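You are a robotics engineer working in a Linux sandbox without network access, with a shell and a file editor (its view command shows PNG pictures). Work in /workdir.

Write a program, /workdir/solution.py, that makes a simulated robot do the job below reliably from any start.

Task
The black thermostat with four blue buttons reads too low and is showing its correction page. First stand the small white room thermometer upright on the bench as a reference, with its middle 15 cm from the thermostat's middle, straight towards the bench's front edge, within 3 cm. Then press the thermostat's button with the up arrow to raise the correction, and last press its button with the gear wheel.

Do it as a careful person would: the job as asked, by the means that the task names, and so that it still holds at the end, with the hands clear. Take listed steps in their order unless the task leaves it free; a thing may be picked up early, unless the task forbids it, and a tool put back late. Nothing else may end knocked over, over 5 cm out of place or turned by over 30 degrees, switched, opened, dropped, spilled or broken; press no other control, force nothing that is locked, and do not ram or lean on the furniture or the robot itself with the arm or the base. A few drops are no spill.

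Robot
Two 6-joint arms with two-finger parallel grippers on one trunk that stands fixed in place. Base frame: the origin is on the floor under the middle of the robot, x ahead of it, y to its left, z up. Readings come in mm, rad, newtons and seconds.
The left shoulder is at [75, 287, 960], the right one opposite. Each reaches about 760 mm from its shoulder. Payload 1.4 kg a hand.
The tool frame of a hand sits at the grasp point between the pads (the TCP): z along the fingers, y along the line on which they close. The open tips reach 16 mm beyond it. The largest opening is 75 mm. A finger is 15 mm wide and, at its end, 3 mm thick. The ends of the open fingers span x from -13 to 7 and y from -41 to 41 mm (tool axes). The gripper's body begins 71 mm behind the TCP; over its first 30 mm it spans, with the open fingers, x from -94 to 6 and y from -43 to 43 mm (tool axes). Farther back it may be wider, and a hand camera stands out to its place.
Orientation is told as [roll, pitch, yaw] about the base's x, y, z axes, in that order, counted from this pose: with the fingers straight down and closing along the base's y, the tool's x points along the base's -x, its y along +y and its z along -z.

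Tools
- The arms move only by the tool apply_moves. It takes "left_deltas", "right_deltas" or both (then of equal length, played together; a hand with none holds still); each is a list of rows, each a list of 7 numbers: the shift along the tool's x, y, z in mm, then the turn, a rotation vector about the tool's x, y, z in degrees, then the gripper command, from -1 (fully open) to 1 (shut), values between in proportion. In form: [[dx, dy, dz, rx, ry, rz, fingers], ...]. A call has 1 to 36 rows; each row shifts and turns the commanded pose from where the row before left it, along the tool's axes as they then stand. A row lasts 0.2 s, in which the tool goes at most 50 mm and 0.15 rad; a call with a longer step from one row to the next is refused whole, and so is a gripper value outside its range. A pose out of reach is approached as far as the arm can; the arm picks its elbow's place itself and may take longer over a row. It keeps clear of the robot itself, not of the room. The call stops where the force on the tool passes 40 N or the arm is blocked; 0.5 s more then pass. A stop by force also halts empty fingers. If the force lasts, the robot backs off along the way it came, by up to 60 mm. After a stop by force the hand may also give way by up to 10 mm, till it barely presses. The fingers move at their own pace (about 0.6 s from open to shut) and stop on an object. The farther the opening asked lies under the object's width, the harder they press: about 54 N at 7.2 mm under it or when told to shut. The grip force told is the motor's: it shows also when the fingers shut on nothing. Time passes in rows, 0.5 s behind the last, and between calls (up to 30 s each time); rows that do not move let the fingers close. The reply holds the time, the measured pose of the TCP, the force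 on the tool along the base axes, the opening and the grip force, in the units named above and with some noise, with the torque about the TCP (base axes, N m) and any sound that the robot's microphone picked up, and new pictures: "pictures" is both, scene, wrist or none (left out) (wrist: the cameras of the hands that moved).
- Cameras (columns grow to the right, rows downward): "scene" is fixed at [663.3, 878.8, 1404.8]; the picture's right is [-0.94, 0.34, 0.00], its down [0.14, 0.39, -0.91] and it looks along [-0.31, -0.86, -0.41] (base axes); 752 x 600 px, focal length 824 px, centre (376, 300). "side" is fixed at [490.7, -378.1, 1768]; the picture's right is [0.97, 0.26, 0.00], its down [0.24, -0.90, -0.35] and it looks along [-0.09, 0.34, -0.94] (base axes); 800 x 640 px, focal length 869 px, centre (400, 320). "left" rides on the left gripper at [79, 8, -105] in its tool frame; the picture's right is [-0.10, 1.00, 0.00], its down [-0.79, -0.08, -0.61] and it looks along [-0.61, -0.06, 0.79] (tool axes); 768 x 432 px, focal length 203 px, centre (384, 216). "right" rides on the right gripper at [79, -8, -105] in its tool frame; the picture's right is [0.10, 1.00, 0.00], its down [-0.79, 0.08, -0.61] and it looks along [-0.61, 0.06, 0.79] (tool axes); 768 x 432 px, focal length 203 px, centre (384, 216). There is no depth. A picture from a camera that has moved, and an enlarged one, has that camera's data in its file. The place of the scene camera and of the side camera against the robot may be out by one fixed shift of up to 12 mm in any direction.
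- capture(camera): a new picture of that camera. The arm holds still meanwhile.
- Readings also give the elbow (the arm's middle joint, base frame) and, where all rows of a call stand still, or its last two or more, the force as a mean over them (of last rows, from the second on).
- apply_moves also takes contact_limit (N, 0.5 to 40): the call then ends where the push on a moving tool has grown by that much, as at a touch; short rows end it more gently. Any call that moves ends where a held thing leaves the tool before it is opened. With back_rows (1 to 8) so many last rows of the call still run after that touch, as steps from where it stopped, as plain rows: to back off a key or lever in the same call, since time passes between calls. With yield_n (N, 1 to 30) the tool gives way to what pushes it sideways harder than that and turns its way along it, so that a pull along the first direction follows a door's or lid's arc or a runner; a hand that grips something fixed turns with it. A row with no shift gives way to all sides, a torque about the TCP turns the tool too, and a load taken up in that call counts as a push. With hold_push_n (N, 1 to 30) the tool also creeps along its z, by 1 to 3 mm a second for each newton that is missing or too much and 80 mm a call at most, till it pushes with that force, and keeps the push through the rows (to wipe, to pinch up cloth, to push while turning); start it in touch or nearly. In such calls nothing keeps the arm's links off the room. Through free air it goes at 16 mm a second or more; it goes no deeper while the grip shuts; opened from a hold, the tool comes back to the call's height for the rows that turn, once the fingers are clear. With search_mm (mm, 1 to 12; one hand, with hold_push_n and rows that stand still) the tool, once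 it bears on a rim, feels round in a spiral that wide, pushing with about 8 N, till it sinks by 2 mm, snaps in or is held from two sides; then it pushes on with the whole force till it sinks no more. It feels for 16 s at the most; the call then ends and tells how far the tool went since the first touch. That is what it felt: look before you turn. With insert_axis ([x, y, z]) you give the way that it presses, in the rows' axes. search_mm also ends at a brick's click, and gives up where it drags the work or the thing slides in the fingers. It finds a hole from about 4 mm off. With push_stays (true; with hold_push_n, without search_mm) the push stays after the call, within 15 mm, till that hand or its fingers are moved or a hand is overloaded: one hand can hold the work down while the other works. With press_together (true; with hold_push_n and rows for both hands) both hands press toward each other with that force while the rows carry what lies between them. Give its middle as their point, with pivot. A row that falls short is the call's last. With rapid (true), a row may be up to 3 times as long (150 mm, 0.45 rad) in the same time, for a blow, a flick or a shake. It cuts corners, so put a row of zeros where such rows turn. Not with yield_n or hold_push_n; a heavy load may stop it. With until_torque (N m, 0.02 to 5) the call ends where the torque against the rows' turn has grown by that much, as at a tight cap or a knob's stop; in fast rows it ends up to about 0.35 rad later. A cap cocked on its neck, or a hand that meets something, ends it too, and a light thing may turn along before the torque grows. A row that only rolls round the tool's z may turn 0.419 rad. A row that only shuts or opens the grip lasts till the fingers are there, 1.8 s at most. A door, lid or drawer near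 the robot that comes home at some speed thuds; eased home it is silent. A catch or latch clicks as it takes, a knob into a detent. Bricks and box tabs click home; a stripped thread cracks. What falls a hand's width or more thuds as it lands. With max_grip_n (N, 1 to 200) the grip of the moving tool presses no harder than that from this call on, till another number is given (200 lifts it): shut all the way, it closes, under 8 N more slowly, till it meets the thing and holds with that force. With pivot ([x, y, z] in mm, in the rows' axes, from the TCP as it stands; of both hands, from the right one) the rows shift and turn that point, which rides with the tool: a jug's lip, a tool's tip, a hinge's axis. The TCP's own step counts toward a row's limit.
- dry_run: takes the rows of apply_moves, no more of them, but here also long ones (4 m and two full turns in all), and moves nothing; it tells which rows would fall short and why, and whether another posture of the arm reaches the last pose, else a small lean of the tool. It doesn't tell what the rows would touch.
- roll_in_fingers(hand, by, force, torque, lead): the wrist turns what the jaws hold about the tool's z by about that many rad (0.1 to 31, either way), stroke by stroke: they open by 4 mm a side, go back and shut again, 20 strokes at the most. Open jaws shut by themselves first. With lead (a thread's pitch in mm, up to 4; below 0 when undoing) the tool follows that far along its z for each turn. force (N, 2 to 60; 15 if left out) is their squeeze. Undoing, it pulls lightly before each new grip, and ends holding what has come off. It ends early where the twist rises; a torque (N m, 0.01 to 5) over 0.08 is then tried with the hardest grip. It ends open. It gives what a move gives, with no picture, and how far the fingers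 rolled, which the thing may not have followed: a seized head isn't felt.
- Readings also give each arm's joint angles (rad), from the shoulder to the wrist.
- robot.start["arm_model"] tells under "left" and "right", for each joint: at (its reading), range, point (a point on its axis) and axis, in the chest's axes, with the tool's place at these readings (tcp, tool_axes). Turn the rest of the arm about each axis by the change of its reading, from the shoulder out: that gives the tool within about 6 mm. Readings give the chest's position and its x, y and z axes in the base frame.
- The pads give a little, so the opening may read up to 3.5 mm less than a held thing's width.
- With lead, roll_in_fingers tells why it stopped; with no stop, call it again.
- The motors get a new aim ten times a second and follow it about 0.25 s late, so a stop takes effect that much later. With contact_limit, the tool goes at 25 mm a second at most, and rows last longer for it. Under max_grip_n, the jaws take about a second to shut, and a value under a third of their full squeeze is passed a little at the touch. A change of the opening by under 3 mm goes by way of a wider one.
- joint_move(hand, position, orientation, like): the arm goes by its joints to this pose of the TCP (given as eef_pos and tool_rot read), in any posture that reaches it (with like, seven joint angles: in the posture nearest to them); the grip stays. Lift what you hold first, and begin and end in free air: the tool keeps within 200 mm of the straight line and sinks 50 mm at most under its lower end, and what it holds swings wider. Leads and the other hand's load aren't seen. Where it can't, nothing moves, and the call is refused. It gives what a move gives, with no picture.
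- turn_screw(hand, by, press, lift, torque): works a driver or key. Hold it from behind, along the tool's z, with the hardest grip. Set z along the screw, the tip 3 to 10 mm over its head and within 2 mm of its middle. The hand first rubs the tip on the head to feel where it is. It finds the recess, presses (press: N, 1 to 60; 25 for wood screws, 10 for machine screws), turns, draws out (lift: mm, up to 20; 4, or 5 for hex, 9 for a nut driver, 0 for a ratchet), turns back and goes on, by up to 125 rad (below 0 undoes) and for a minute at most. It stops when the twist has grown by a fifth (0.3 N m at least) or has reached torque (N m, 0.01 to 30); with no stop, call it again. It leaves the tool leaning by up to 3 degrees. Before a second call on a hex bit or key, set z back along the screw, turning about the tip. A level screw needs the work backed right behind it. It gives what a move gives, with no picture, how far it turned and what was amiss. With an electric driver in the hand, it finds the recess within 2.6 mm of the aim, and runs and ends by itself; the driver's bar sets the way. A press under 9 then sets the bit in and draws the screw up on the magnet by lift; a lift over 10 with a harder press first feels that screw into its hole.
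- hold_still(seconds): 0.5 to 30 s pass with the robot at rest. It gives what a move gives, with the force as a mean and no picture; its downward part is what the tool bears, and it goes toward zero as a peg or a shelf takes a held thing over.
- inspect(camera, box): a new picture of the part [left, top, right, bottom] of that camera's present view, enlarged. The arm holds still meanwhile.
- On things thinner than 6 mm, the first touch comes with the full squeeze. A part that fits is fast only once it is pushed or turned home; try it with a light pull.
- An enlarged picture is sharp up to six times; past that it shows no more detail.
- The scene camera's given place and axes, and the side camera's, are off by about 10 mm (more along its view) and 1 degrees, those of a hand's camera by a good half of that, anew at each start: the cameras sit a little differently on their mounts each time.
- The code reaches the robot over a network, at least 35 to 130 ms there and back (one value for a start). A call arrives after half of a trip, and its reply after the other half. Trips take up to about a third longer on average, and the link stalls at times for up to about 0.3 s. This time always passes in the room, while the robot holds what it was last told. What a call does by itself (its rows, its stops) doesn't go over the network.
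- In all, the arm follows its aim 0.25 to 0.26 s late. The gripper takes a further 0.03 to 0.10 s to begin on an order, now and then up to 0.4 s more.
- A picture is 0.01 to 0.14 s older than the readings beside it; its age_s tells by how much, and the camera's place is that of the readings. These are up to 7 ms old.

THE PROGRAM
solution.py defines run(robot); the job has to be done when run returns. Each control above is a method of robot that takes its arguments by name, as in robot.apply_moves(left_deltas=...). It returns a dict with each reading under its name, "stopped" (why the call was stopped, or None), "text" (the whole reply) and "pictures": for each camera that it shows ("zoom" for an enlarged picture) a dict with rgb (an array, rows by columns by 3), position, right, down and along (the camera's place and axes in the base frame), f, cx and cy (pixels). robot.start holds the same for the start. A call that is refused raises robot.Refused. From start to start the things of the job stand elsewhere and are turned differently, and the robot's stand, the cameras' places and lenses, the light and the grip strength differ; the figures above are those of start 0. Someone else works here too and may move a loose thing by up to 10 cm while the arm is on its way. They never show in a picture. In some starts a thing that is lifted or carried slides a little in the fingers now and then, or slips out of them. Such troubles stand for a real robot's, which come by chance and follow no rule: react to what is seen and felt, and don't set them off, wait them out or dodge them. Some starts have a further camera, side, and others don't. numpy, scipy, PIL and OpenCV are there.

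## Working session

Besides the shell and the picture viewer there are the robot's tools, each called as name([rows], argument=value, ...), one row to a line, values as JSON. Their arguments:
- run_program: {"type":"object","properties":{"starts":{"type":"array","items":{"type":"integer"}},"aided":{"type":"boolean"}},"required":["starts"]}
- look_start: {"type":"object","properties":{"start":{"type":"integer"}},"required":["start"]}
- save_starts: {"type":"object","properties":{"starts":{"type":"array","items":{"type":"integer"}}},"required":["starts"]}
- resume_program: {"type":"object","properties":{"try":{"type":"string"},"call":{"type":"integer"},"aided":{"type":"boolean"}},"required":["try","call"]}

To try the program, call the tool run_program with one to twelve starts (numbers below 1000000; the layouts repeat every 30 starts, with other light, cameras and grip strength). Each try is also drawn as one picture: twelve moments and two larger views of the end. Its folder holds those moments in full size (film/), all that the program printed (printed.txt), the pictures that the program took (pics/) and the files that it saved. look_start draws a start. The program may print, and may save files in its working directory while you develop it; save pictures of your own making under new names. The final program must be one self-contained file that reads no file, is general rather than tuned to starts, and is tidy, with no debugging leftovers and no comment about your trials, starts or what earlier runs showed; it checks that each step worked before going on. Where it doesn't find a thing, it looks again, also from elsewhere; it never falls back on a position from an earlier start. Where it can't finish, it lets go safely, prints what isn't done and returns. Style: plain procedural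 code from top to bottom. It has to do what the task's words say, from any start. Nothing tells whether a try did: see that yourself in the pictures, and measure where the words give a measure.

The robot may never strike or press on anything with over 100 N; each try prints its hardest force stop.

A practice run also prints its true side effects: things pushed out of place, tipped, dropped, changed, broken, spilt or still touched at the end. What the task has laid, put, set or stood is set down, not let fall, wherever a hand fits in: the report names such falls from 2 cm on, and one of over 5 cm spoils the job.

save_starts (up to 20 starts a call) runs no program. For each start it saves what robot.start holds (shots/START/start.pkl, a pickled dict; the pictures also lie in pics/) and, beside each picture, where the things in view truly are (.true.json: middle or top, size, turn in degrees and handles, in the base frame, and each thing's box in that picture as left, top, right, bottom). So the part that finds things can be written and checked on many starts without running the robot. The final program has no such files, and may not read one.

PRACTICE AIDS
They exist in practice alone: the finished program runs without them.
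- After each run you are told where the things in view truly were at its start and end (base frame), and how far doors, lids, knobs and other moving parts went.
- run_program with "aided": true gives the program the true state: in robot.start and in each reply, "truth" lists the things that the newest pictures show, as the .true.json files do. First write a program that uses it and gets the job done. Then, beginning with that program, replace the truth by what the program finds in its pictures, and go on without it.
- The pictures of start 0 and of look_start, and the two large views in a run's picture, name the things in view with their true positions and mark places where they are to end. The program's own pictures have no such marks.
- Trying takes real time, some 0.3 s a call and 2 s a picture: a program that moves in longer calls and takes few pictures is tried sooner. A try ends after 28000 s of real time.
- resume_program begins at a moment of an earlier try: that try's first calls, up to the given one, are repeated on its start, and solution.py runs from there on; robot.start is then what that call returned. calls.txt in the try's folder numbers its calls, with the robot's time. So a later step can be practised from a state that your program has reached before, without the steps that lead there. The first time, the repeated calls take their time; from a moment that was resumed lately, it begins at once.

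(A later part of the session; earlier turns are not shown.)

```bash
cd /workdir; ls; ls src dev runs; wc -l src/*.py; cat src/00_head.py src/10_geom.py src/20_motion.py
```

```text
dev
pics
runs
shots
solution.py
src
start0
dev:
__pycache__
build.sh
exp_press.py
geo.py
io_.py
kin.py
lib0.py
m_left_0.png
m_scene_0.png
m_side_0.png
mont.py
mp.py
summ.py
t1.py
t2.py
t3.py
t4.py
v.png
vis.py

runs:
003_start0
004_start28
005_start28
006_start28
007_start13
007_start28
007_start9

src:
00_head.py
10_geom.py
20_motion.py
30_camera.py
40_panel.py
70_press.py
   29 src/00_head.py
  111 src/10_geom.py
   97 src/20_motion.py
  153 src/30_camera.py
  189 src/40_panel.py
   72 src/70_press.py
  651 total
import itertools
from types import SimpleNamespace

import cv2
import numpy as np
from scipy.ndimage import gaussian_filter1d
from scipy.spatial.transform import Rotation

X, Y, Z = np.eye(3)
HANDS = ("left", "right")
TOOL_DOWN = np.diag([-1.0, 1.0, -1.0])
JOINTS = [0, 1, 3, 4, 5, 6]
STRAIGHT_ELBOW = 0.55
OPEN, SHUT = -1.0, 1.0

# Fingertips (tool frame): the rounded corner on the camera's side.
TIP = np.array([3.0, 0.0, 15.5])
TIP_INSET = 1.1

# Thermostat frame: origin between the buttons' tops, x up the display, y to its left, z up.
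FACE = -0.9
BUTTONS = {"up": np.array([7.6, 25.75, 0.0]), "down": np.array([-7.6, 25.75, 0.0]),
           "gear": np.array([7.6, -25.75, 0.0]), "power": np.array([-7.6, -25.75, 0.0])}
THERMOSTAT_MIDDLE = np.array([0.0, 1.0, -28.0])
THERMOSTAT_BOX = np.array([-36.0, -90.0, -60.0]), np.array([64.0, 49.0, 2.0])
PANEL_HEIGHT = 57.0
TIP_BULGE = 0.4
SLACK = np.array([0.014, 0.02, 0.02, 0.03, 0.03, 0.03])
METER_BOX = np.array([-33.0, -13.0, 0.0]), np.array([33.0, 25.0, 61.0])
# ---------------------------------------------------------------- geometry

def unit(v):
    return v / np.maximum(np.linalg.norm(v, axis=-1, keepdims=True), 1e-12)


def turn(rotvec):
    return Rotation.from_rotvec(rotvec).as_matrix()


def turn_between(a, b):
    """The rotation vector, in the base frame, that takes orientation a to b."""
    return Rotation.from_matrix(b @ np.swapaxes(a, -1, -2)).as_rotvec()


def levelling(up):
    """The smallest rotation that makes the direction `up` vertical."""
    axis = np.cross(up, Z)
    return turn(unit(axis) * np.arctan2(np.linalg.norm(axis), up[2]))


def flat(v):
    return np.asarray(v, float) * [1, 1, 0]


def corners(xs, ys, zs):
    return np.array(list(itertools.product(xs, ys, zs)), float)


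def grid(*axes):
    """All combinations of the given angles (degrees), one array (rad) for each."""
    return [np.radians(g.ravel()) for g in np.meshgrid(*axes, indexing="ij")]


def hand_parts(width):
    """The hand as convex point sets in the tool frame: two fingers, then the body."""
    fingers = []
    for side in (-1, 1):
        inner = side * width / 2
        fingers.append(np.vstack([
            corners((-10, 4), (inner, inner + side * 2.5), (16,)),
            corners((-52, 6), (inner, inner + side * 11), (-26,)),
            corners((-94, 7), (inner, inner + side * 30), (-62,))]))
    return fingers + [corners((-94, 7), (-50, 50), (-62, -101))]


def hand_points(width):
    """Points on the hand and its camera, for clearance checks. The fingertips come first."""
    left, right, body = hand_parts(width)
    camera = corners((67, 91), (-20, 20), (-117, -93))
    ribs = [(f[i] + f[i + 4]) / 2 for f in (left, right) for i in range(8)]
    edges = [(a + b) / 2 for a, b in itertools.combinations(body, 2)]
    return np.vstack([left[:4], right[:4], left[4:], right[4:], ribs, body, edges, camera])


def placed(points, pos, rot):
    """Tool-frame points in the base frame, for one pose or many."""
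    return np.asarray(pos)[..., None, :] + points @ np.swapaxes(rot, -1, -2)


def gap_to_box(points, pose, low, high):
    """The least distance from each set of points to a box that is given in a thing's frame."""
    local = (points - pose.pos) @ pose.rot
    return np.linalg.norm(local - np.clip(local, low, high), axis=-1).min(-1)


# ---------------------------------------------------------------- kinematics

def arm_model(start, hand):
    given = start["arm_model"][hand]
    chest, axes = np.array(start["chest position"]), np.array(start["chest axes"])
    return SimpleNamespace(
        at=np.array(given["at"])[JOINTS],
        limits=np.array(given["range"])[JOINTS],
        points=chest + np.array(given["point"])[JOINTS] @ axes,
        axes=unit(np.array(given["axis"])[JOINTS] @ axes),
        tcp=chest + np.array(given["tcp"]) @ axes,
        rot=Rotation.from_matrix((np.array(given["tool_axes"]) @ axes).T).as_matrix())


def forward(arm, angles):
    """Tool positions and orientations, and the joints' points and axes, for rows of angles."""
    rot = np.tile(np.eye(3), (len(angles), 1, 1))
    shift = np.zeros((len(angles), 3))
    points, axes = [], []
    for i, (point, axis) in enumerate(zip(arm.points, arm.axes)):
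        points.append(rot @ point + shift)
        axes.append(rot @ axis)
        rot = rot @ turn(np.outer(angles[:, i] - arm.at[i], axis))
        shift = points[-1] - rot @ point
    return rot @ arm.tcp + shift, rot @ arm.rot, np.stack(points, 1), np.stack(axes, 1)


def inverse(arm, pos, rot):
    """Joint angles for many tool poses, and the room (rad) left to the nearest joint limit."""
    pos, rot = np.reshape(pos, (-1, 3)), np.reshape(rot, (-1, 3, 3))
    low, high = arm.limits.T.copy()
    low[2] = STRAIGHT_ELBOW
    bearing = [np.arctan2(*(p - arm.points[0]).T[1::-1]) for p in (pos, arm.points[3])]
    angles = np.tile([0.0, 0.7, 1.3, 0.7, np.pi / 2, 0.0], (len(pos), 1))
    angles[:, 0] = arm.at[0] + (bearing[0] - bearing[1]) * arm.axes[0, 2]
    for _ in range(25):
        now, now_rot, points, axes = forward(arm, angles)
        error = np.hstack([(pos - now) / 200, turn_between(now_rot, rot)])
        jacobian = np.concatenate([np.cross(axes, now[:, None] - points) / 200, axes], 2)
        normal = jacobian @ jacobian.transpose(0, 2, 1) + 1e-3 * np.eye(6)
        step = np.linalg.solve(normal, jacobian @ error[..., None])[..., 0]
        step /= np.maximum(1, np.abs(step).max(1, keepdims=True) / 0.4)
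        angles = np.clip(angles + step, low, high)
    room = np.minimum(angles - low, high - angles).min(1)
    return angles, np.where(np.linalg.norm(error, axis=1) < 5e-3, room, -1.0)
# ---------------------------------------------------------------- moving

def tool_pose(bot, hand):
    rot = Rotation.from_euler("xyz", bot.readings[hand + "_tool_rot"]).as_matrix() @ TOOL_DOWN
    return np.array(bot.readings[hand + "_eef_pos"], float), rot


def force(bot, hand):
    return np.array(bot.readings[hand + "_contact_force"], float)


def play(bot, hand, rows, **options):
    """Plays rows of shift and turn with the hand's present grip; gives the last reply."""
    for first in range(0, len(rows), 36):
        part = [[*map(float, row), bot.grip[hand]] for row in rows[first:first + 36]]
        reply = bot.robot.apply_moves(**{hand + "_deltas": part}, **options)
        bot.readings.update(reply)
        if reply["stopped"]:
            break
    return reply


def rows_through(bot, hand, poses, step):
    """Rows that lead from the present pose through the given ones, `step` mm a row at most."""
    pos, rot = tool_pose(bot, hand)
    rows = []
    for next_pos, next_rot in poses:
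        rotvec = rot.T @ turn_between(rot, next_rot)
        count = int(max(np.linalg.norm(next_pos - pos) / step, np.linalg.norm(rotvec) * 250 / step)) + 1
        for i in range(count):
            shift = (rot @ turn(rotvec * i / count)).T @ (next_pos - pos) / count
            rows.append(np.r_[shift, np.degrees(rotvec / count)])
        pos, rot = next_pos, next_rot
    return rows


def nudge(bot, hand, shift, step=10.0, **options):
    pos, rot = tool_pose(bot, hand)
    return play(bot, hand, rows_through(bot, hand, [(pos + shift, rot)], step) + [np.zeros(6)], **options)


def move(bot, hand, pos, rot, via=(), step=25.0, within=5.0):
    """Goes along straight lines to a pose and trims what the soft joints leave over."""
    poses = [*via, (pos, rot)]
    for _ in range(3):
        reply = play(bot, hand, rows_through(bot, hand, poses, step) + [np.zeros(6)])
        now, now_rot = tool_pose(bot, hand)
        if reply["stopped"]:
            return False
        if np.linalg.norm(now - pos) < within and np.linalg.norm(turn_between(now_rot, rot)) < 0.04:
            return True
        poses = poses[-1:]
    return np.linalg.norm(now - pos) < within + 8


def swing(bot, hand, pos, rot, floor):
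    """Goes to a pose by turning the joints evenly, with the whole hand kept above `floor`."""
    arm, points = bot.arms[hand], hand_points(75.0)
    now, now_rot = tool_pose(bot, hand)
    lifts = [max(0.0, floor - placed(points, p, r)[:, 2].min()) for p, r in ((now, now_rot), (pos, rot))]
    begin = np.array(bot.readings[hand + "_joint angles"])[JOINTS]
    end, room = inverse(arm, pos, rot)
    if room[0] < 0:
        return False
    share = np.linspace(0, 1, int(np.abs(end - begin).max() / 0.1) + 2)[:, None]
    path, rots, _, _ = forward(arm, begin + share * (end - begin))
    path += (1 - share) * (now - path[0])
    if max(lifts) < 1 or len(path) > 3:
        path[:, 2] += np.maximum(0, floor - placed(points, path, rots)[..., 2].min(1))
    return move(bot, hand, pos, rot, via=list(zip(path, rots)))


def set_grip(bot, hand, grip, **options):
    bot.grip[hand] = grip
    play(bot, hand, [np.zeros(6)] * 3, **options)
    return bot.readings[hand + "_width"]


def leaning(bearing, lean, roll):
    """Orientations whose fingers lean from straight down towards a bearing, rolled about z."""
    parts = [np.multiply.outer(a, axis) for a, axis in ((bearing, Z), (lean, -Y), (roll, Z))]
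    return turn(parts[0]) @ turn(parts[1]) @ TOOL_DOWN @ turn(parts[2])


def bearing_of(bot, hand, point):
    offset = point - bot.arms[hand].points[0]
    return np.arctan2(offset[1], offset[0])


def park(bot, hand):
    """Draws a hand back beside its own shoulder, out of the way of the other and of the cameras."""
    shoulder = bot.arms[hand].points[0]
    bearing = np.sign(shoulder[1]) * 0.6
    pos = shoulder + turn(Z * bearing) @ [270, 0, 90]
    if np.linalg.norm(tool_pose(bot, hand)[0] - pos) < 60:
        return True
    return swing(bot, hand, pos, leaning(bearing, 0.2, 0.0), min(bot.bench + 100, pos[2] - 40))
```

```bash
cd /workdir; cat src/30_camera.py src/40_panel.py
```

```text
# ---------------------------------------------------------------- cameras

def camera_axes(view):
    return np.array([view["right"], view["down"], view["along"]])


def project(view, points):
    local = (points - view["position"]) @ camera_axes(view).T
    return local[..., :2] / np.maximum(local[..., 2:], 1e-3) * view["f"] + [view["cx"] - 0.5, view["cy"] - 0.5]


def rays(view, pixels):
    slope = (np.asarray(pixels, float) - [view["cx"] - 0.5, view["cy"] - 0.5]) / view["f"]
    return unit(np.concatenate([slope, np.ones_like(slope[..., :1])], -1) @ np.linalg.inv(camera_axes(view)).T)


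def on_level(view, pixels, height):
    way = rays(view, pixels)
    return view["position"] + way * (height - view["position"][2]) / np.minimum(way[..., 2:], -1e-3)


def pixels_per_mm(view, point):
    return view["f"] / max((point - view["position"]) @ view["along"], 1.0)


def sample(image, pixels):
    table = pixels.astype(np.float32).reshape(len(pixels), -1, 2)
    values = cv2.remap(image, table, None, cv2.INTER_LINEAR, borderMode=cv2.BORDER_REPLICATE)
    return values.reshape(pixels.shape[:-1] + image.shape[2:])


def in_picture(view, pixels, margin=0):
    size = np.array(view["rgb"].shape[1::-1])
    return ((pixels >= margin) & (pixels <= size - 1 - margin)).all(-1)


def camera_mount(bot, hand):
    view = bot.views[hand]
    pos, rot = tool_pose(bot, hand)
    return SimpleNamespace(pos=rot.T @ (view["position"] - pos), axes=camera_axes(view) @ rot, known=False)


def located(bot, camera, view):
    """A view with the hand camera's place taken from its mount, and the hand's outline masked."""
    view = dict(view, hidden=np.zeros(view["rgb"].shape[:2], np.uint8))
    if camera in HANDS:
        pos, rot = tool_pose(bot, camera)
        view["position"] = pos + rot @ bot.mounts[camera].pos
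        view["right"], view["down"], view["along"] = bot.mounts[camera].axes @ rot.T
        for part in hand_parts(bot.readings[camera + "_width"]):
            outline = cv2.convexHull(project(view, placed(part, pos, rot)).astype(np.int32))
            cv2.fillConvexPoly(view["hidden"], outline, 1)
            cv2.polylines(view["hidden"], [outline], True, 1, int(view["f"] / 50) + 1)
    return view


def is_seen(view, pixels):
    return in_picture(view, pixels, 3) & (sample(view["hidden"], pixels) == 0)


def look(bot, camera):
    reply = bot.robot.capture(camera=camera)
    bot.readings.update(reply)
    return located(bot, camera, reply["pictures"][camera])


def zoom(bot, camera, point, radius):
    """An enlarged view of what lies within `radius` of a point, or None if it is out of view."""
    view = located(bot, camera, bot.views[camera])
    centre = project(view, point)
    if not in_picture(view, centre):
        return None
    size = np.array(view["rgb"].shape[1::-1])
    half = size / 2 * np.clip(2 * radius * pixels_per_mm(view, point) / size[1], 1 / 6, 1)
    centre = np.clip(centre, half, size - half)
    reply = bot.robot.inspect(camera=camera, box=[int(round(v)) for v in (*(centre - half), *(centre + half))])
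    bot.readings.update(reply)
    return located(bot, camera, reply["pictures"]["zoom"])


def finger_apex(view, grey, tip, inside):
    """The pixel where a dark finger ends against the bench, near its expected place, or None."""
    scale = pixels_per_mm(view, tip)
    expected, seed = project(view, np.array([tip, inside]))
    rows, columns = np.indices(grey.shape)
    near = np.hypot(columns - expected[0], rows - expected[1]) < 32 * scale
    body = near & (np.hypot(columns - seed[0], rows - seed[1]) < 10 * scale)
    if not body.any():
        return None
    dark = np.percentile(grey[body], 15)
    light = np.percentile(grey[near & (rows < expected[1])], 35)
    if light < 1.35 * dark:
        return None
    mask = cv2.morphologyEx((near & (grey < (dark + light) / 2)).astype(np.uint8), cv2.MORPH_OPEN, np.ones((3, 3)))
    labels = cv2.connectedComponents(mask)[1]
    finger = labels == np.bincount(labels[body], minlength=2)[1:].argmax() + 1
    if not finger.any():
        return None
    top = rows[finger].min()
    widths = [finger[min(top + int(depth * scale), len(finger) - 1)].sum() / scale for depth in (3, 8)]
    if not (3.5 < widths[0] < 9 and widths[0] + 1.5 < widths[1] < 16):
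        return None
    return np.array([columns[finger & (rows < top + 0.35 * scale)].mean(), top - 0.5])


def camera_offset(bot, hand, view, grey):
    """How far the hand camera sits from its given place, judged by the open fingertips, or None."""
    pos, rot = tool_pose(bot, hand)
    across, offsets = [], []
    for side in (-1, 1):
        tip = TIP + Y * side * (bot.readings[hand + "_width"] / 2 + TIP_INSET)
        apex = finger_apex(view, grey, pos + rot @ tip, pos + rot @ (tip + [-14, side * 2, -26]))
        if apex is None:
            return None
        way = rays(view, apex) @ rot
        across.append(np.eye(3) - np.outer(way, way))
        offsets.append(across[-1] @ (tip - bot.mounts[hand].pos))
    across, offsets = np.vstack(across), np.concatenate(offsets)
    offset = np.linalg.lstsq(across, offsets, rcond=None)[0]
    print("  offset", hand, offset.round(2), np.abs(across @ offset - offsets).max().round(2))  # DEBUG
    fits = np.abs(across @ offset - offsets).max() < 1.2 and np.linalg.norm(offset) < 20
    return offset if fits else None


def calibrate(bot, hand, spot):
    """Finds the camera's true place on the hand by viewing the fingertips against the bench.

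    The fingers stay put in the picture while the bench goes by, so taking the lightest of
    several pictures wipes out dark things behind them.
    """
    if bot.mounts[hand].known:
        return True
    set_grip(bot, hand, OPEN)
    lightest, last = 0.0, None
    for shift in ((0, 0), (-25, 20), (20, -25), (-45, -30), (-10, 70), (-10, -70), (-70, 10)):
        aim = spot + [*shift, 0]
        rot = leaning(bearing_of(bot, hand, aim), 0.15, 0.0)
        sight = rot @ unit(TIP - bot.mounts[hand].pos)
        swing(bot, hand, aim + sight * 150 / sight[2], rot, bot.bench + 100)
        pos, rot = tool_pose(bot, hand)
        view = zoom(bot, hand, pos + rot @ (TIP - 8 * Z), 36)
        grey = cv2.GaussianBlur(view["rgb"].mean(2).astype(np.float32), (0, 0), 1.0)
        frame = (view["f"], view["cx"], view["cy"])
        if last is None or frame != last[0]:
            lightest = 0.0
        lightest = np.maximum(lightest, grey)
        offset = camera_offset(bot, hand, view, lightest)
        if offset is not None and last is not None and last[1] is not None and np.linalg.norm(offset - last[1]) < 0.8:
            bot.mounts[hand].pos = bot.mounts[hand].pos + offset
            bot.mounts[hand].known = True
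            return True
        last = frame, offset
    return False
# ---------------------------------------------------------------- fitting outlines

def rounded_rectangle(centre, half, radius, step, axes=(X, Y)):
    """Points on the outline, with their tangents and outward normals."""
    points, normals = [], []
    for side in range(4):
        out = np.array([np.cos(side * np.pi / 2), np.sin(side * np.pi / 2)])
        along = np.array([-out[1], out[0]])
        reach, length = half[side % 2], half[1 - side % 2] - radius
        for s in spaced(2 * length, step):
            points.append(out * reach + along * (2 * s - 1) * length)
            normals.append(out)
        for s in spaced(radius * np.pi / 2, step):
            normals.append(out * np.cos(s * np.pi / 2) + along * np.sin(s * np.pi / 2))
            points.append(out * (reach - radius) + along * length + radius * normals[-1])
    normals, axes = np.array(normals), np.array(axes)
    return centre + np.array(points) @ axes, normals[:, ::-1] * [-1, 1] @ axes, normals @ axes


def spaced(length, step):
    count = int(round(length / step))
    return (np.arange(count) + 0.5) / max(count, 1)


def edge_frames(view, pose, points, tangents, normals):
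    """Where model edges lie in a view: pixels, directions along them and outward across them."""
    pixels = project(view, placed(points, pose.pos, pose.rot))
    along = unit(project(view, placed(points + 0.2 * tangents, pose.pos, pose.rot)) - pixels)
    across = along[:, ::-1] * [1, -1]
    outward = project(view, placed(points + 0.2 * normals, pose.pos, pose.rot)) - pixels
    return pixels, along, across * np.where((outward * across).sum(1) < 0, -1, 1)[:, None]


def profiles(image, pixels, along, across, offsets, spread):
    lines = pixels[:, None] + offsets[:, None] * across[:, None]
    return np.mean([sample(image, lines + k * spread * along[:, None]) for k in (-1, 0, 1)], 0)


def strongest(response, offsets, reach):
    """The place and height of each row's best peak, with near peaks preferred."""
    weighted = response * np.exp(-0.5 * (offsets / reach) ** 2)
    weighted[:, np.abs(offsets) > reach + 1] = -np.inf
    rows, best = np.arange(len(response)), np.clip(weighted.argmax(1), 1, len(offsets) - 2)
    before, peak, after = (response[rows, best + k] for k in (-1, 0, 1))
    fine = np.clip(0.5 * (before - after) / np.minimum(before - 2 * peak + after, -1e-6), -1, 1)
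    return offsets[best] + fine * (offsets[1] - offsets[0]), peak


def solve_pose(view, pose, prior, slack, points, targets, across, noise):
    """Moves a pose so that its edge points meet their targets; outliers count little."""
    pos, rot = pose.pos, pose.rot
    for _ in range(4):
        arms = points @ rot.T
        pixels = project(view, arms + pos)
        errors = ((targets - pixels) * across).sum(1)
        moves = [np.cross(axis, arms) for axis in (X, Y, Z)] + [X, Y, Z]
        jacobian = np.stack([((project(view, arms + pos + 1e-3 * m) - pixels) * across).sum(1) / 1e-3
                             for m in moves], 1)
        weights = 1 / (noise * (1 + (errors / noise) ** 2)) ** 2
        pull = np.r_[turn_between(rot, prior.rot), prior.pos - pos] / np.square(slack)
        normal = jacobian.T @ (weights[:, None] * jacobian) + np.diag(1 / np.square(slack))
        step = np.linalg.solve(normal, jacobian.T @ (weights * errors) + pull)
        pos, rot = pos + step[3:], turn(step[:3]) @ rot
    return SimpleNamespace(pos=pos, rot=rot)


# ---------------------------------------------------------------- the thermostat

def panel_edges():
    """The display's and the buttons' outlines, then the thin white line round them."""
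    parts = [rounded_rectangle([-0.05, 0, FACE], (7.27, 15.33), 2.0, 1.5)]
    parts += [rounded_rectangle(button + FACE * Z, (4.05, 4.05), 4.05, 1.5) for button in BUTTONS.values()]
    parts += [rounded_rectangle([0.12, -0.14, FACE], (14.55, 32.5), 2.5, 2.0)]
    points, tangents, normals = (np.concatenate(column) for column in zip(*parts))
    return points, tangents, normals, np.repeat(np.arange(6), [len(part[0]) for part in parts])


def fit_panel(view, guess):
    """The thermostat's pose from a guess within a few mm, with the share of edges that fit."""
    points, tangents, normals, part = panel_edges()
    blue = cv2.GaussianBlur(view["rgb"][..., 2].astype(np.float32), (0, 0), 0.7)
    pose, scale = guess, pixels_per_mm(view, guess.pos)
    for reach in scale * np.array([3, 3, 2, 1.5, 1, 0.6, 0.4]):
        pixels, along, across = edge_frames(view, pose, points, tangents, normals)
        offsets = np.arange(-np.ceil(reach) - 4, np.ceil(reach) + 4.1, 0.5)
        lines = profiles(blue, pixels, along, across, offsets, 1.5)
        response = np.where(part[:, None] == 5, -25 * gaussian_filter1d(lines, 2.5, order=2),
                            -5 * gaussian_filter1d(lines, 2.0, order=1))
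        found, strength = strongest(response, offsets, reach)
        towards = unit(view["position"] - pose.pos) @ pose.rot
        seen = is_seen(view, pixels) & ((part % 5 == 0) | (normals @ towards > -0.3))
        use = seen & (strength > 8)
        targets = pixels + found[:, None] * across
        pose = solve_pose(view, pose, guess, [0.1, 0.1, 0.2, 20, 20, 20],
                          points[use], targets[use], across[use], max(0.7, reach / 2))
    errors = ((targets - project(view, placed(points, pose.pos, pose.rot))) * across).sum(1)
    good = use & (np.abs(errors) < max(1.0, 0.12 * scale))
    pose.quality = good.sum() / max(seen.sum(), 90)
    return pose


def blue_patches(view):
    """The pixels of each lit blue patch, the largest first."""
    red, green, blue = np.moveaxis(view["rgb"].astype(np.float32), 2, 0)
    mask = ((blue - red > 70) & (blue > 160) & (green > 0.52 * blue)).astype(np.uint8)
    _, labels, stats, _ = cv2.connectedComponentsWithStats(mask)
    order = [k for k in np.argsort(-stats[:, 4]) if k and stats[k, 4] >= 6]
    return [np.argwhere(labels == k)[:, ::-1] for k in order[:5]]


def display_guess(view, pixels):
    """A level pose that shows the display as this patch; the patch's size gives the distance."""
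    square = pixels[:, None] + corners((-0.5, 0.5), (-0.5, 0.5), (0,))[:, :2]
    ground = on_level(view, square.reshape(-1, 2), view["position"][2] - 200)
    centre, sides, angle = cv2.minAreaRect(ground[:, :2].astype(np.float32))
    centre = np.array([*centre, ground[0, 2]])
    scale = np.sqrt(30.6 * 14.5 / (sides[0] * sides[1]))
    yaw = np.radians(angle + (90 if sides[0] > sides[1] else 0))
    return SimpleNamespace(pos=view["position"] + scale * (centre - view["position"]) - FACE * Z, rot=turn(Z * yaw))


def face_patch(view, pose, centre, half, per_mm):
    """A part of the thermostat's face, seen square on and upright."""
    down, right = np.meshgrid(*(np.arange(-h * per_mm, h * per_mm + 1) / per_mm for h in half), indexing="ij")
    points = centre - down[..., None] * X - right[..., None] * Y
    pixels = project(view, pose.pos + points @ pose.rot.T)
    return sample(view["rgb"].astype(np.float32), pixels), is_seen(view, pixels)


def icon_match(view, pose):
    """How well the signs on the buttons agree with two arrows, a gear wheel and a power sign."""
    down, right = np.mgrid[-15:16, -15:16] / 5
    radius = np.hypot(down, right)
    arrow = (np.abs(right) < (down + 2.4) / 2) & (down < 1.0 + 0.4 * np.abs(right))
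    signs = {"up": arrow, "down": arrow[::-1], "gear": (radius > 1.1) & (radius < 2.4),
             "power": (np.abs(radius - 2.2) < 0.25) | ((np.abs(right) < 0.2) & (down < 0))}
    total = 0.0
    for name, sign in signs.items():
        patch, seen = face_patch(view, pose, BUTTONS[name], (3, 3), 5)
        use = seen & (radius < 2.7)
        if use.sum() > 400 and patch[..., 0][use].std() > 1:
            total += np.corrcoef(cv2.GaussianBlur(sign.astype(float), (0, 0), 1.5)[use], patch[..., 0][use])[0, 1]
    return total


def panel_in(view, expected=None):
    """The thermostat's pose in an enlarged view, or None."""
    if view is None:
        return None
    guesses = [] if expected is None else [expected]
    for pixels in blue_patches(view)[:1]:
        if expected is not None:
            centre = rays(view, cv2.minAreaRect(pixels.astype(np.float32))[0])
            distance = np.linalg.norm(expected.pos - view["position"])
            guesses.append(SimpleNamespace(pos=view["position"] + distance * centre - FACE * Z, rot=expected.rot))
        guesses.append(display_guess(view, pixels))
    best = None
    for guess in guesses:
        pose = fit_panel(view, guess)
        if 0.3 < pose.quality < 0.85:
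            pose = fit_panel(view, pose)
        if pose.rot[2, 2] > 0.9 and (best is None or pose.quality > best.quality):
            best = pose
        if best is not None and best.quality > 0.8:
            break
    print("  panel", best and round(best.quality, 2))  # DEBUG
    if best is None or best.quality < 0.6:
        return None
    turned = SimpleNamespace(pos=best.pos, rot=best.rot @ turn(Z * np.pi))
    if expected is None:
        lead = icon_match(view, best) - icon_match(view, turned)
    else:
        lead = best.rot[:, 0] @ expected.rot[:, 0]
    if abs(lead) < 0.7:
        return None
    return best if lead > 0 else fit_panel(view, turned)


def find_panel(bot, camera):
    """Looks for the thermostat all over one camera's view; gives its pose or None."""
    view = look(bot, camera)
    for pixels in blue_patches(view):
        guess = display_guess(view, pixels)
        if not (0 < guess.pos[0] < 1200 and abs(guess.pos[1]) < 900 and 400 < guess.pos[2] < 1150):
            continue
        pose = panel_in(zoom(bot, camera, guess.pos, 55))
        if pose is not None:
            return pose
    return None
```

```bash
cd /workdir; cat src/70_press.py dev/exp_press.py; cat dev/build.sh
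```

```text
# ---------------------------------------------------------------- pressing

def touch_point(down):
    """The point of the shut fingers that touches first, for a direction in the tool frame."""
    return TIP + TIP_BULGE * down + Y * TIP_INSET * np.tanh(8 * down[..., 1:2])


def press_plan(bot, panel, button, meter):
    """The hand and orientation that put a corner of the fingertips on a button, in good view."""
    target = panel.pos + panel.rot @ BUTTONS[button]
    up = panel.rot[:, 2]
    face = placed(corners((-8, 0, 8), np.linspace(-28, 28, 9), (FACE,)), panel.pos, panel.rot)
    plans = []
    for hand in HANDS:
        bearing, lean, roll = grid(range(-40, 41, 10), range(15, 66, 5), range(-110, 111, 10))
        rots = leaning(bearing + bearing_of(bot, hand, target), lean, roll)
        rots = rots[np.abs(-up @ rots[..., 0].T - 0.4) < 0.13]
        down = -up @ rots
        pos = target - np.einsum("nij,nj->ni", rots, touch_point(down))
        mount = bot.mounts[hand].pos
        steepness = -down @ unit(mount - TIP)
        sights = (face - pos[:, None]) @ rots - mount
        crossing = mount + sights * (TIP[0] - mount[0]) / sights[..., :1]
        covered = (np.abs(crossing[..., 1]) < 4 + 0.3 * (TIP[2] - crossing[..., 2])) & (crossing[..., 2] < TIP[2])
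        points = placed(hand_points(0.0)[8:], pos, rots)
        gap = gap_to_box(points, panel, *THERMOSTAT_BOX)
        if meter is not None:
            gap = np.minimum(gap, gap_to_box(points, meter, *METER_BOX) - 12)
        room = np.minimum(inverse(bot.arms[hand], pos, rots)[1], inverse(bot.arms[hand], pos + 35 * up, rots)[1])
        score = (steepness - 0.2 * np.abs(down[:, 1]) - 0.8 * covered.mean(1) + 0.4 * np.minimum(room, 0.45)
                 + 0.08 * bot.mounts[hand].known)
        score[(room < 0.1) | (gap < 8) | (steepness < 0.25)] = -np.inf
        best = score.argmax()
        print("  plan", hand, score[best].round(2), down[best].round(2), steepness[best].round(2), room[best].round(2), gap[best].round())  # DEBUG
        if np.isfinite(score[best]):
            plans.append((score[best], hand, rots[best]))
    return max(plans, key=lambda plan: plan[0])[1:] if plans else (None, None)


def creep(bot, hand, shift, down):
    """Shifts the hand, and arrives with every joint turning the way it will when going `down`.

    The joints' friction then acts the same each time, so small corrections come true and the
    stroke that follows runs straight.
    """
    angles = np.array(bot.readings[hand + "_joint angles"])[JOINTS][None]
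    here, here_rot, points, axes = forward(bot.arms[hand], angles)
    jacobian = np.concatenate([np.cross(axes[0], here - points[0]), axes[0]], 1).T
    stroke = np.linalg.solve(jacobian, np.r_[14 * down, 0, 0, 0])
    back, back_rot, _, _ = forward(bot.arms[hand], angles - np.sign(stroke) * np.maximum(np.abs(stroke), SLACK))
    pos, rot = tool_pose(bot, hand)
    away = back[0] - here[0]
    away -= down * max(0.0, away @ down + 12)
    poses = [(pos + shift + away, back_rot[0] @ here_rot[0].T @ rot), (pos + shift, rot)]
    return play(bot, hand, rows_through(bot, hand, poses, 8.0) + [np.zeros(6)])


def tip_offset(bot, hand, panel, button):
    """Sees the thermostat anew; gives its pose and the fingertips' place against a button."""
    panel = panel_in(zoom(bot, hand, panel.pos, 45), panel)
    if panel is None:
        return None, None
    pos, rot = tool_pose(bot, hand)
    tip = pos + rot @ touch_point(-panel.rot[:, 2] @ rot)
    return panel, (tip - panel.pos) @ panel.rot - BUTTONS[button]


def tap(bot, hand, depth, down):
    """One short stroke and back, too brief to count as holding; tells whether a click was heard."""
    way = np.r_[down @ tool_pose(bot, hand)[1], 0, 0, 0]
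    rows = [way * depth / 3] * 3 + [way * 0] + [way * -15] * 2 + [way * 0]
    return "click" in play(bot, hand, rows)["text"]
def setup(robot):
    start = robot.start
    bot = SimpleNamespace(robot=robot, readings=dict(start), views=dict(start["pictures"]),
                          arms={h: arm_model(start, h) for h in HANDS}, grip={h: OPEN for h in HANDS}, bench=800.)
    bot.mounts = {h: camera_mount(bot, h) for h in HANDS}
    return bot
def run(robot):
    import pickle
    np.set_printoptions(suppress=True,precision=2)
    bot=setup(robot)
    panel=find_panel(bot,'side') or find_panel(bot,'scene')
    hand,R=press_plan(bot,panel,'up',None)
    park(bot,'right' if hand=='left' else 'left')
    assert calibrate(bot,hand,panel.pos-[150,0,57])
    for g in (0.0,0.5):
        w=set_grip(bot,hand,g); pos,rot=tool_pose(bot,hand); v=zoom(bot,hand,pos+rot@(TIP-8*Z),36)
        print('width',w,camera_offset(bot,hand,v,cv2.GaussianBlur(v["rgb"].mean(2).astype(np.float32), (0, 0), 1.0)))
    set_grip(bot,hand,SHUT)
    name='up'
    print(swing(bot,hand,panel.pos+panel.rot@BUTTONS[name]+Z*45-R@TIP,R,880))
    for off in [(0,0),(2,0),(4,0),(-2,0),(-4,0),(0,2),(0,4),(0,-2),(0,-4),(0,0)]:
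        for i in range(7):
            new,e=tip_offset(bot,hand,panel,name)
            if new is None: nudge(bot,hand,Z*10); continue
            panel=new; e[:2]-=off
            print('   ',i,e)
            if i>0 and np.hypot(*e[:2])<0.6 and 4.5<e[2]<8: break
            creep(bot,hand,panel.rot@([0,0,14 if i==0 else 6]-e),-panel.rot[:,2])
        down=-panel.rot[:,2]
        way=np.r_[down @ tool_pose(bot, hand)[1], 0, 0, 0]
        r=play(bot,hand,[way*(e[2]+1)/3]*3+[way*0])
        _,e2=tip_offset(bot,hand,panel,name)
        print('OFF',off,'e',e,'pressed',e2,'click' in r['text'],force(bot,hand),'d',down@tool_pose(bot,hand)[1])
        if off==(0,0):
            for cam in ('scene','side'):
                if cam in bot.views: zoom(bot,cam,panel.pos,45)
        nudge(bot,hand,Z*20)
#!/bin/bash
# build.sh [extra file]
cd /workdir; : > solution.py
for f in src/*.py $1; do cat $f >> solution.py; echo -e "\n" >> solution.py; done
python3 -c "import ast;ast.parse(open('solution.py').read())"
```

```bash
cd /workdir; cat runs/007_start13/printed.txt | head -90; cat runs/007_start13/calls.txt | cut -c1-220 | head -80
```

```text
  panel 0.71
  plan left 0.32 [0.32 0.65 0.69] 0.37 0.27 8.0
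  plan right -inf [0.29 0.09 0.95] 0.65 -1.0 17.0
  offset left [-4.83 -0.63  3.29] 0.31
  offset left [-4.83 -0.63  3.29] 0.31
  offset left [-1.22 -0.15  2.09] 0.18
width 37.9 [-1.22 -0.15  2.09]
  offset left [-3.52 -0.35  5.84] 0.09
width 19.0 [-3.52 -0.35  5.84]
True
  panel 0.96
    0 [-8.87 -3.04 13.54]
  panel 0.95
    1 [-0.36  6.22  9.17]
  panel 0.94
    2 [ 0.06  1.5  15.33]
  panel 0.95
    3 [2.61 0.3  6.69]
  panel 0.96
    4 [ 2.81 -0.98  0.8 ]
  panel 0.97
    5 [-6.83 -0.28  0.89]
  panel 0.96
    6 [-4.6   0.48  7.15]
  panel 0.95
OFF (0, 0) e [-4.6   0.48  7.15] pressed [ 4.41 -0.22  0.8 ] True [ 9.  -2.7  1.3] d [0.43 0.58 0.69]
  panel 0.94
    0 [-4.57  2.63 12.23]
  panel 0.97
    1 [-16.98   3.06   0.99]
  panel 0.97
    2 [-15.22   2.3    1.53]
  panel 0.97
    3 [-13.28   2.84   1.76]
  panel 0.96
    4 [-14.73   2.58   1.62]
  panel 0.97
    5 [-19.82   5.78   2.96]
  panel 0.95
    6 [-10.73   5.78   3.11]
  panel 0.94
OFF (2, 0) e [-10.73   5.78   3.11] pressed [-14.69   7.07   3.11] False [10.2 -3.7  0.2] d [0.42 0.52 0.74]
  panel 0.97
    0 [-37.66  10.72   1.18]
  panel 0.96
    1 [-31.84   9.49   5.38]
  panel 0.96
    2 [-31.77   9.5    5.52]
  panel 0.94
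    3 [-30.15   9.22   7.21]
  panel 0.95
    4 [-31.91  12.11  12.23]
  panel 0.95
    5 [-35.75  12.89   9.01]
  panel 0.98
    6 [-36.66  12.9    8.43]
  panel 0.96
OFF (4, 0) e [-36.66  12.9    8.43] pressed [-27.48  13.07   0.43] False [14.8 -3.7  0.9] d [0.43 0.43 0.79]
  panel 0.95
    0 [-35.85  14.83  17.12]
  panel 0.96
    1 [-43.5   16.13  -0.81]
  panel 0.92
    2 [-54.76  18.23 -24.27]
  panel 0.84
    3 [-68.35  19.33 -47.69]
  panel 0.76
    4 [-71.09  20.44 -40.99]
  panel 0.86
    5 [-75.51  20.33 -53.8 ]
  panel 0.39
Traceback (most recent call last):
  File "solution.py", line 694, in run
    r=play(bot,hand,[way*(e[2]+1)/3]*3+[way*0])
                          ~^^^
TypeError: 'NoneType' object is not subscriptable
1 0.1 s capture
2 0.3 s inspect
3 1.8 s apply_moves
4 5.2 s apply_moves
5 5.3 s inspect
6 6.9 s apply_moves
7 7.0 s inspect
8 8.4 s apply_moves
9 8.5 s inspect
10 9.9 s apply_moves
11 10.0 s inspect
12 11.4 s apply_moves
13 18.7 s apply_moves
14 19.6 s apply_moves
15 19.7 s inspect
16 21.8 s apply_moves
17 21.9 s inspect
18 23.9 s apply_moves
19 24.0 s inspect
20 25.8 s apply_moves
21 25.9 s inspect
22 27.9 s apply_moves
23 28.0 s inspect
24 30.3 s apply_moves
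25 30.3 s inspect
26 32.6 s apply_moves
27 32.7 s inspect
28 34.7 s apply_moves
29 36.1 s apply_moves
30 36.2 s inspect
31 36.3 s inspect
32 36.4 s inspect
33 37.8 s apply_moves
34 37.9 s inspect
35 39.0 s apply_moves
36 39.0 s inspect
37 40.7 s apply_moves
38 40.8 s inspect
39 41.8 s apply_moves
40 41.8 s inspect
41 43.3 s apply_moves
42 43.4 s inspect
43 44.9 s apply_moves
44 45.0 s inspect
45 46.0 s apply_moves
46 46.1 s inspect
47 47.4 s apply_moves
48 48.8 s apply_moves
49 48.9 s inspect
50 50.3 s apply_moves
51 50.4 s inspect
52 51.3 s apply_moves
53 51.4 s inspect
54 52.3 s apply_moves
55 52.4 s inspect
56 53.3 s apply_moves
57 53.4 s inspect
58 61.5 s apply_moves
59 66.8 s apply_moves
60 74.8 s apply_moves
61 80.4 s apply_moves
62 80.5 s inspect
63 81.4 s apply_moves
64 81.5 s inspect
65 82.6 s apply_moves
66 82.7 s inspect
67 83.9 s apply_moves
68 85.4 s apply_moves
69 85.5 s inspect
70 87.0 s apply_moves
71 87.1 s inspect
72 88.8 s apply_moves
73 88.9 s inspect
74 90.1 s apply_moves
75 90.2 s inspect
76 91.4 s apply_moves
77 91.5 s inspect
78 92.4 s apply_moves
79 92.5 s inspect
80 93.4 s apply_moves
```

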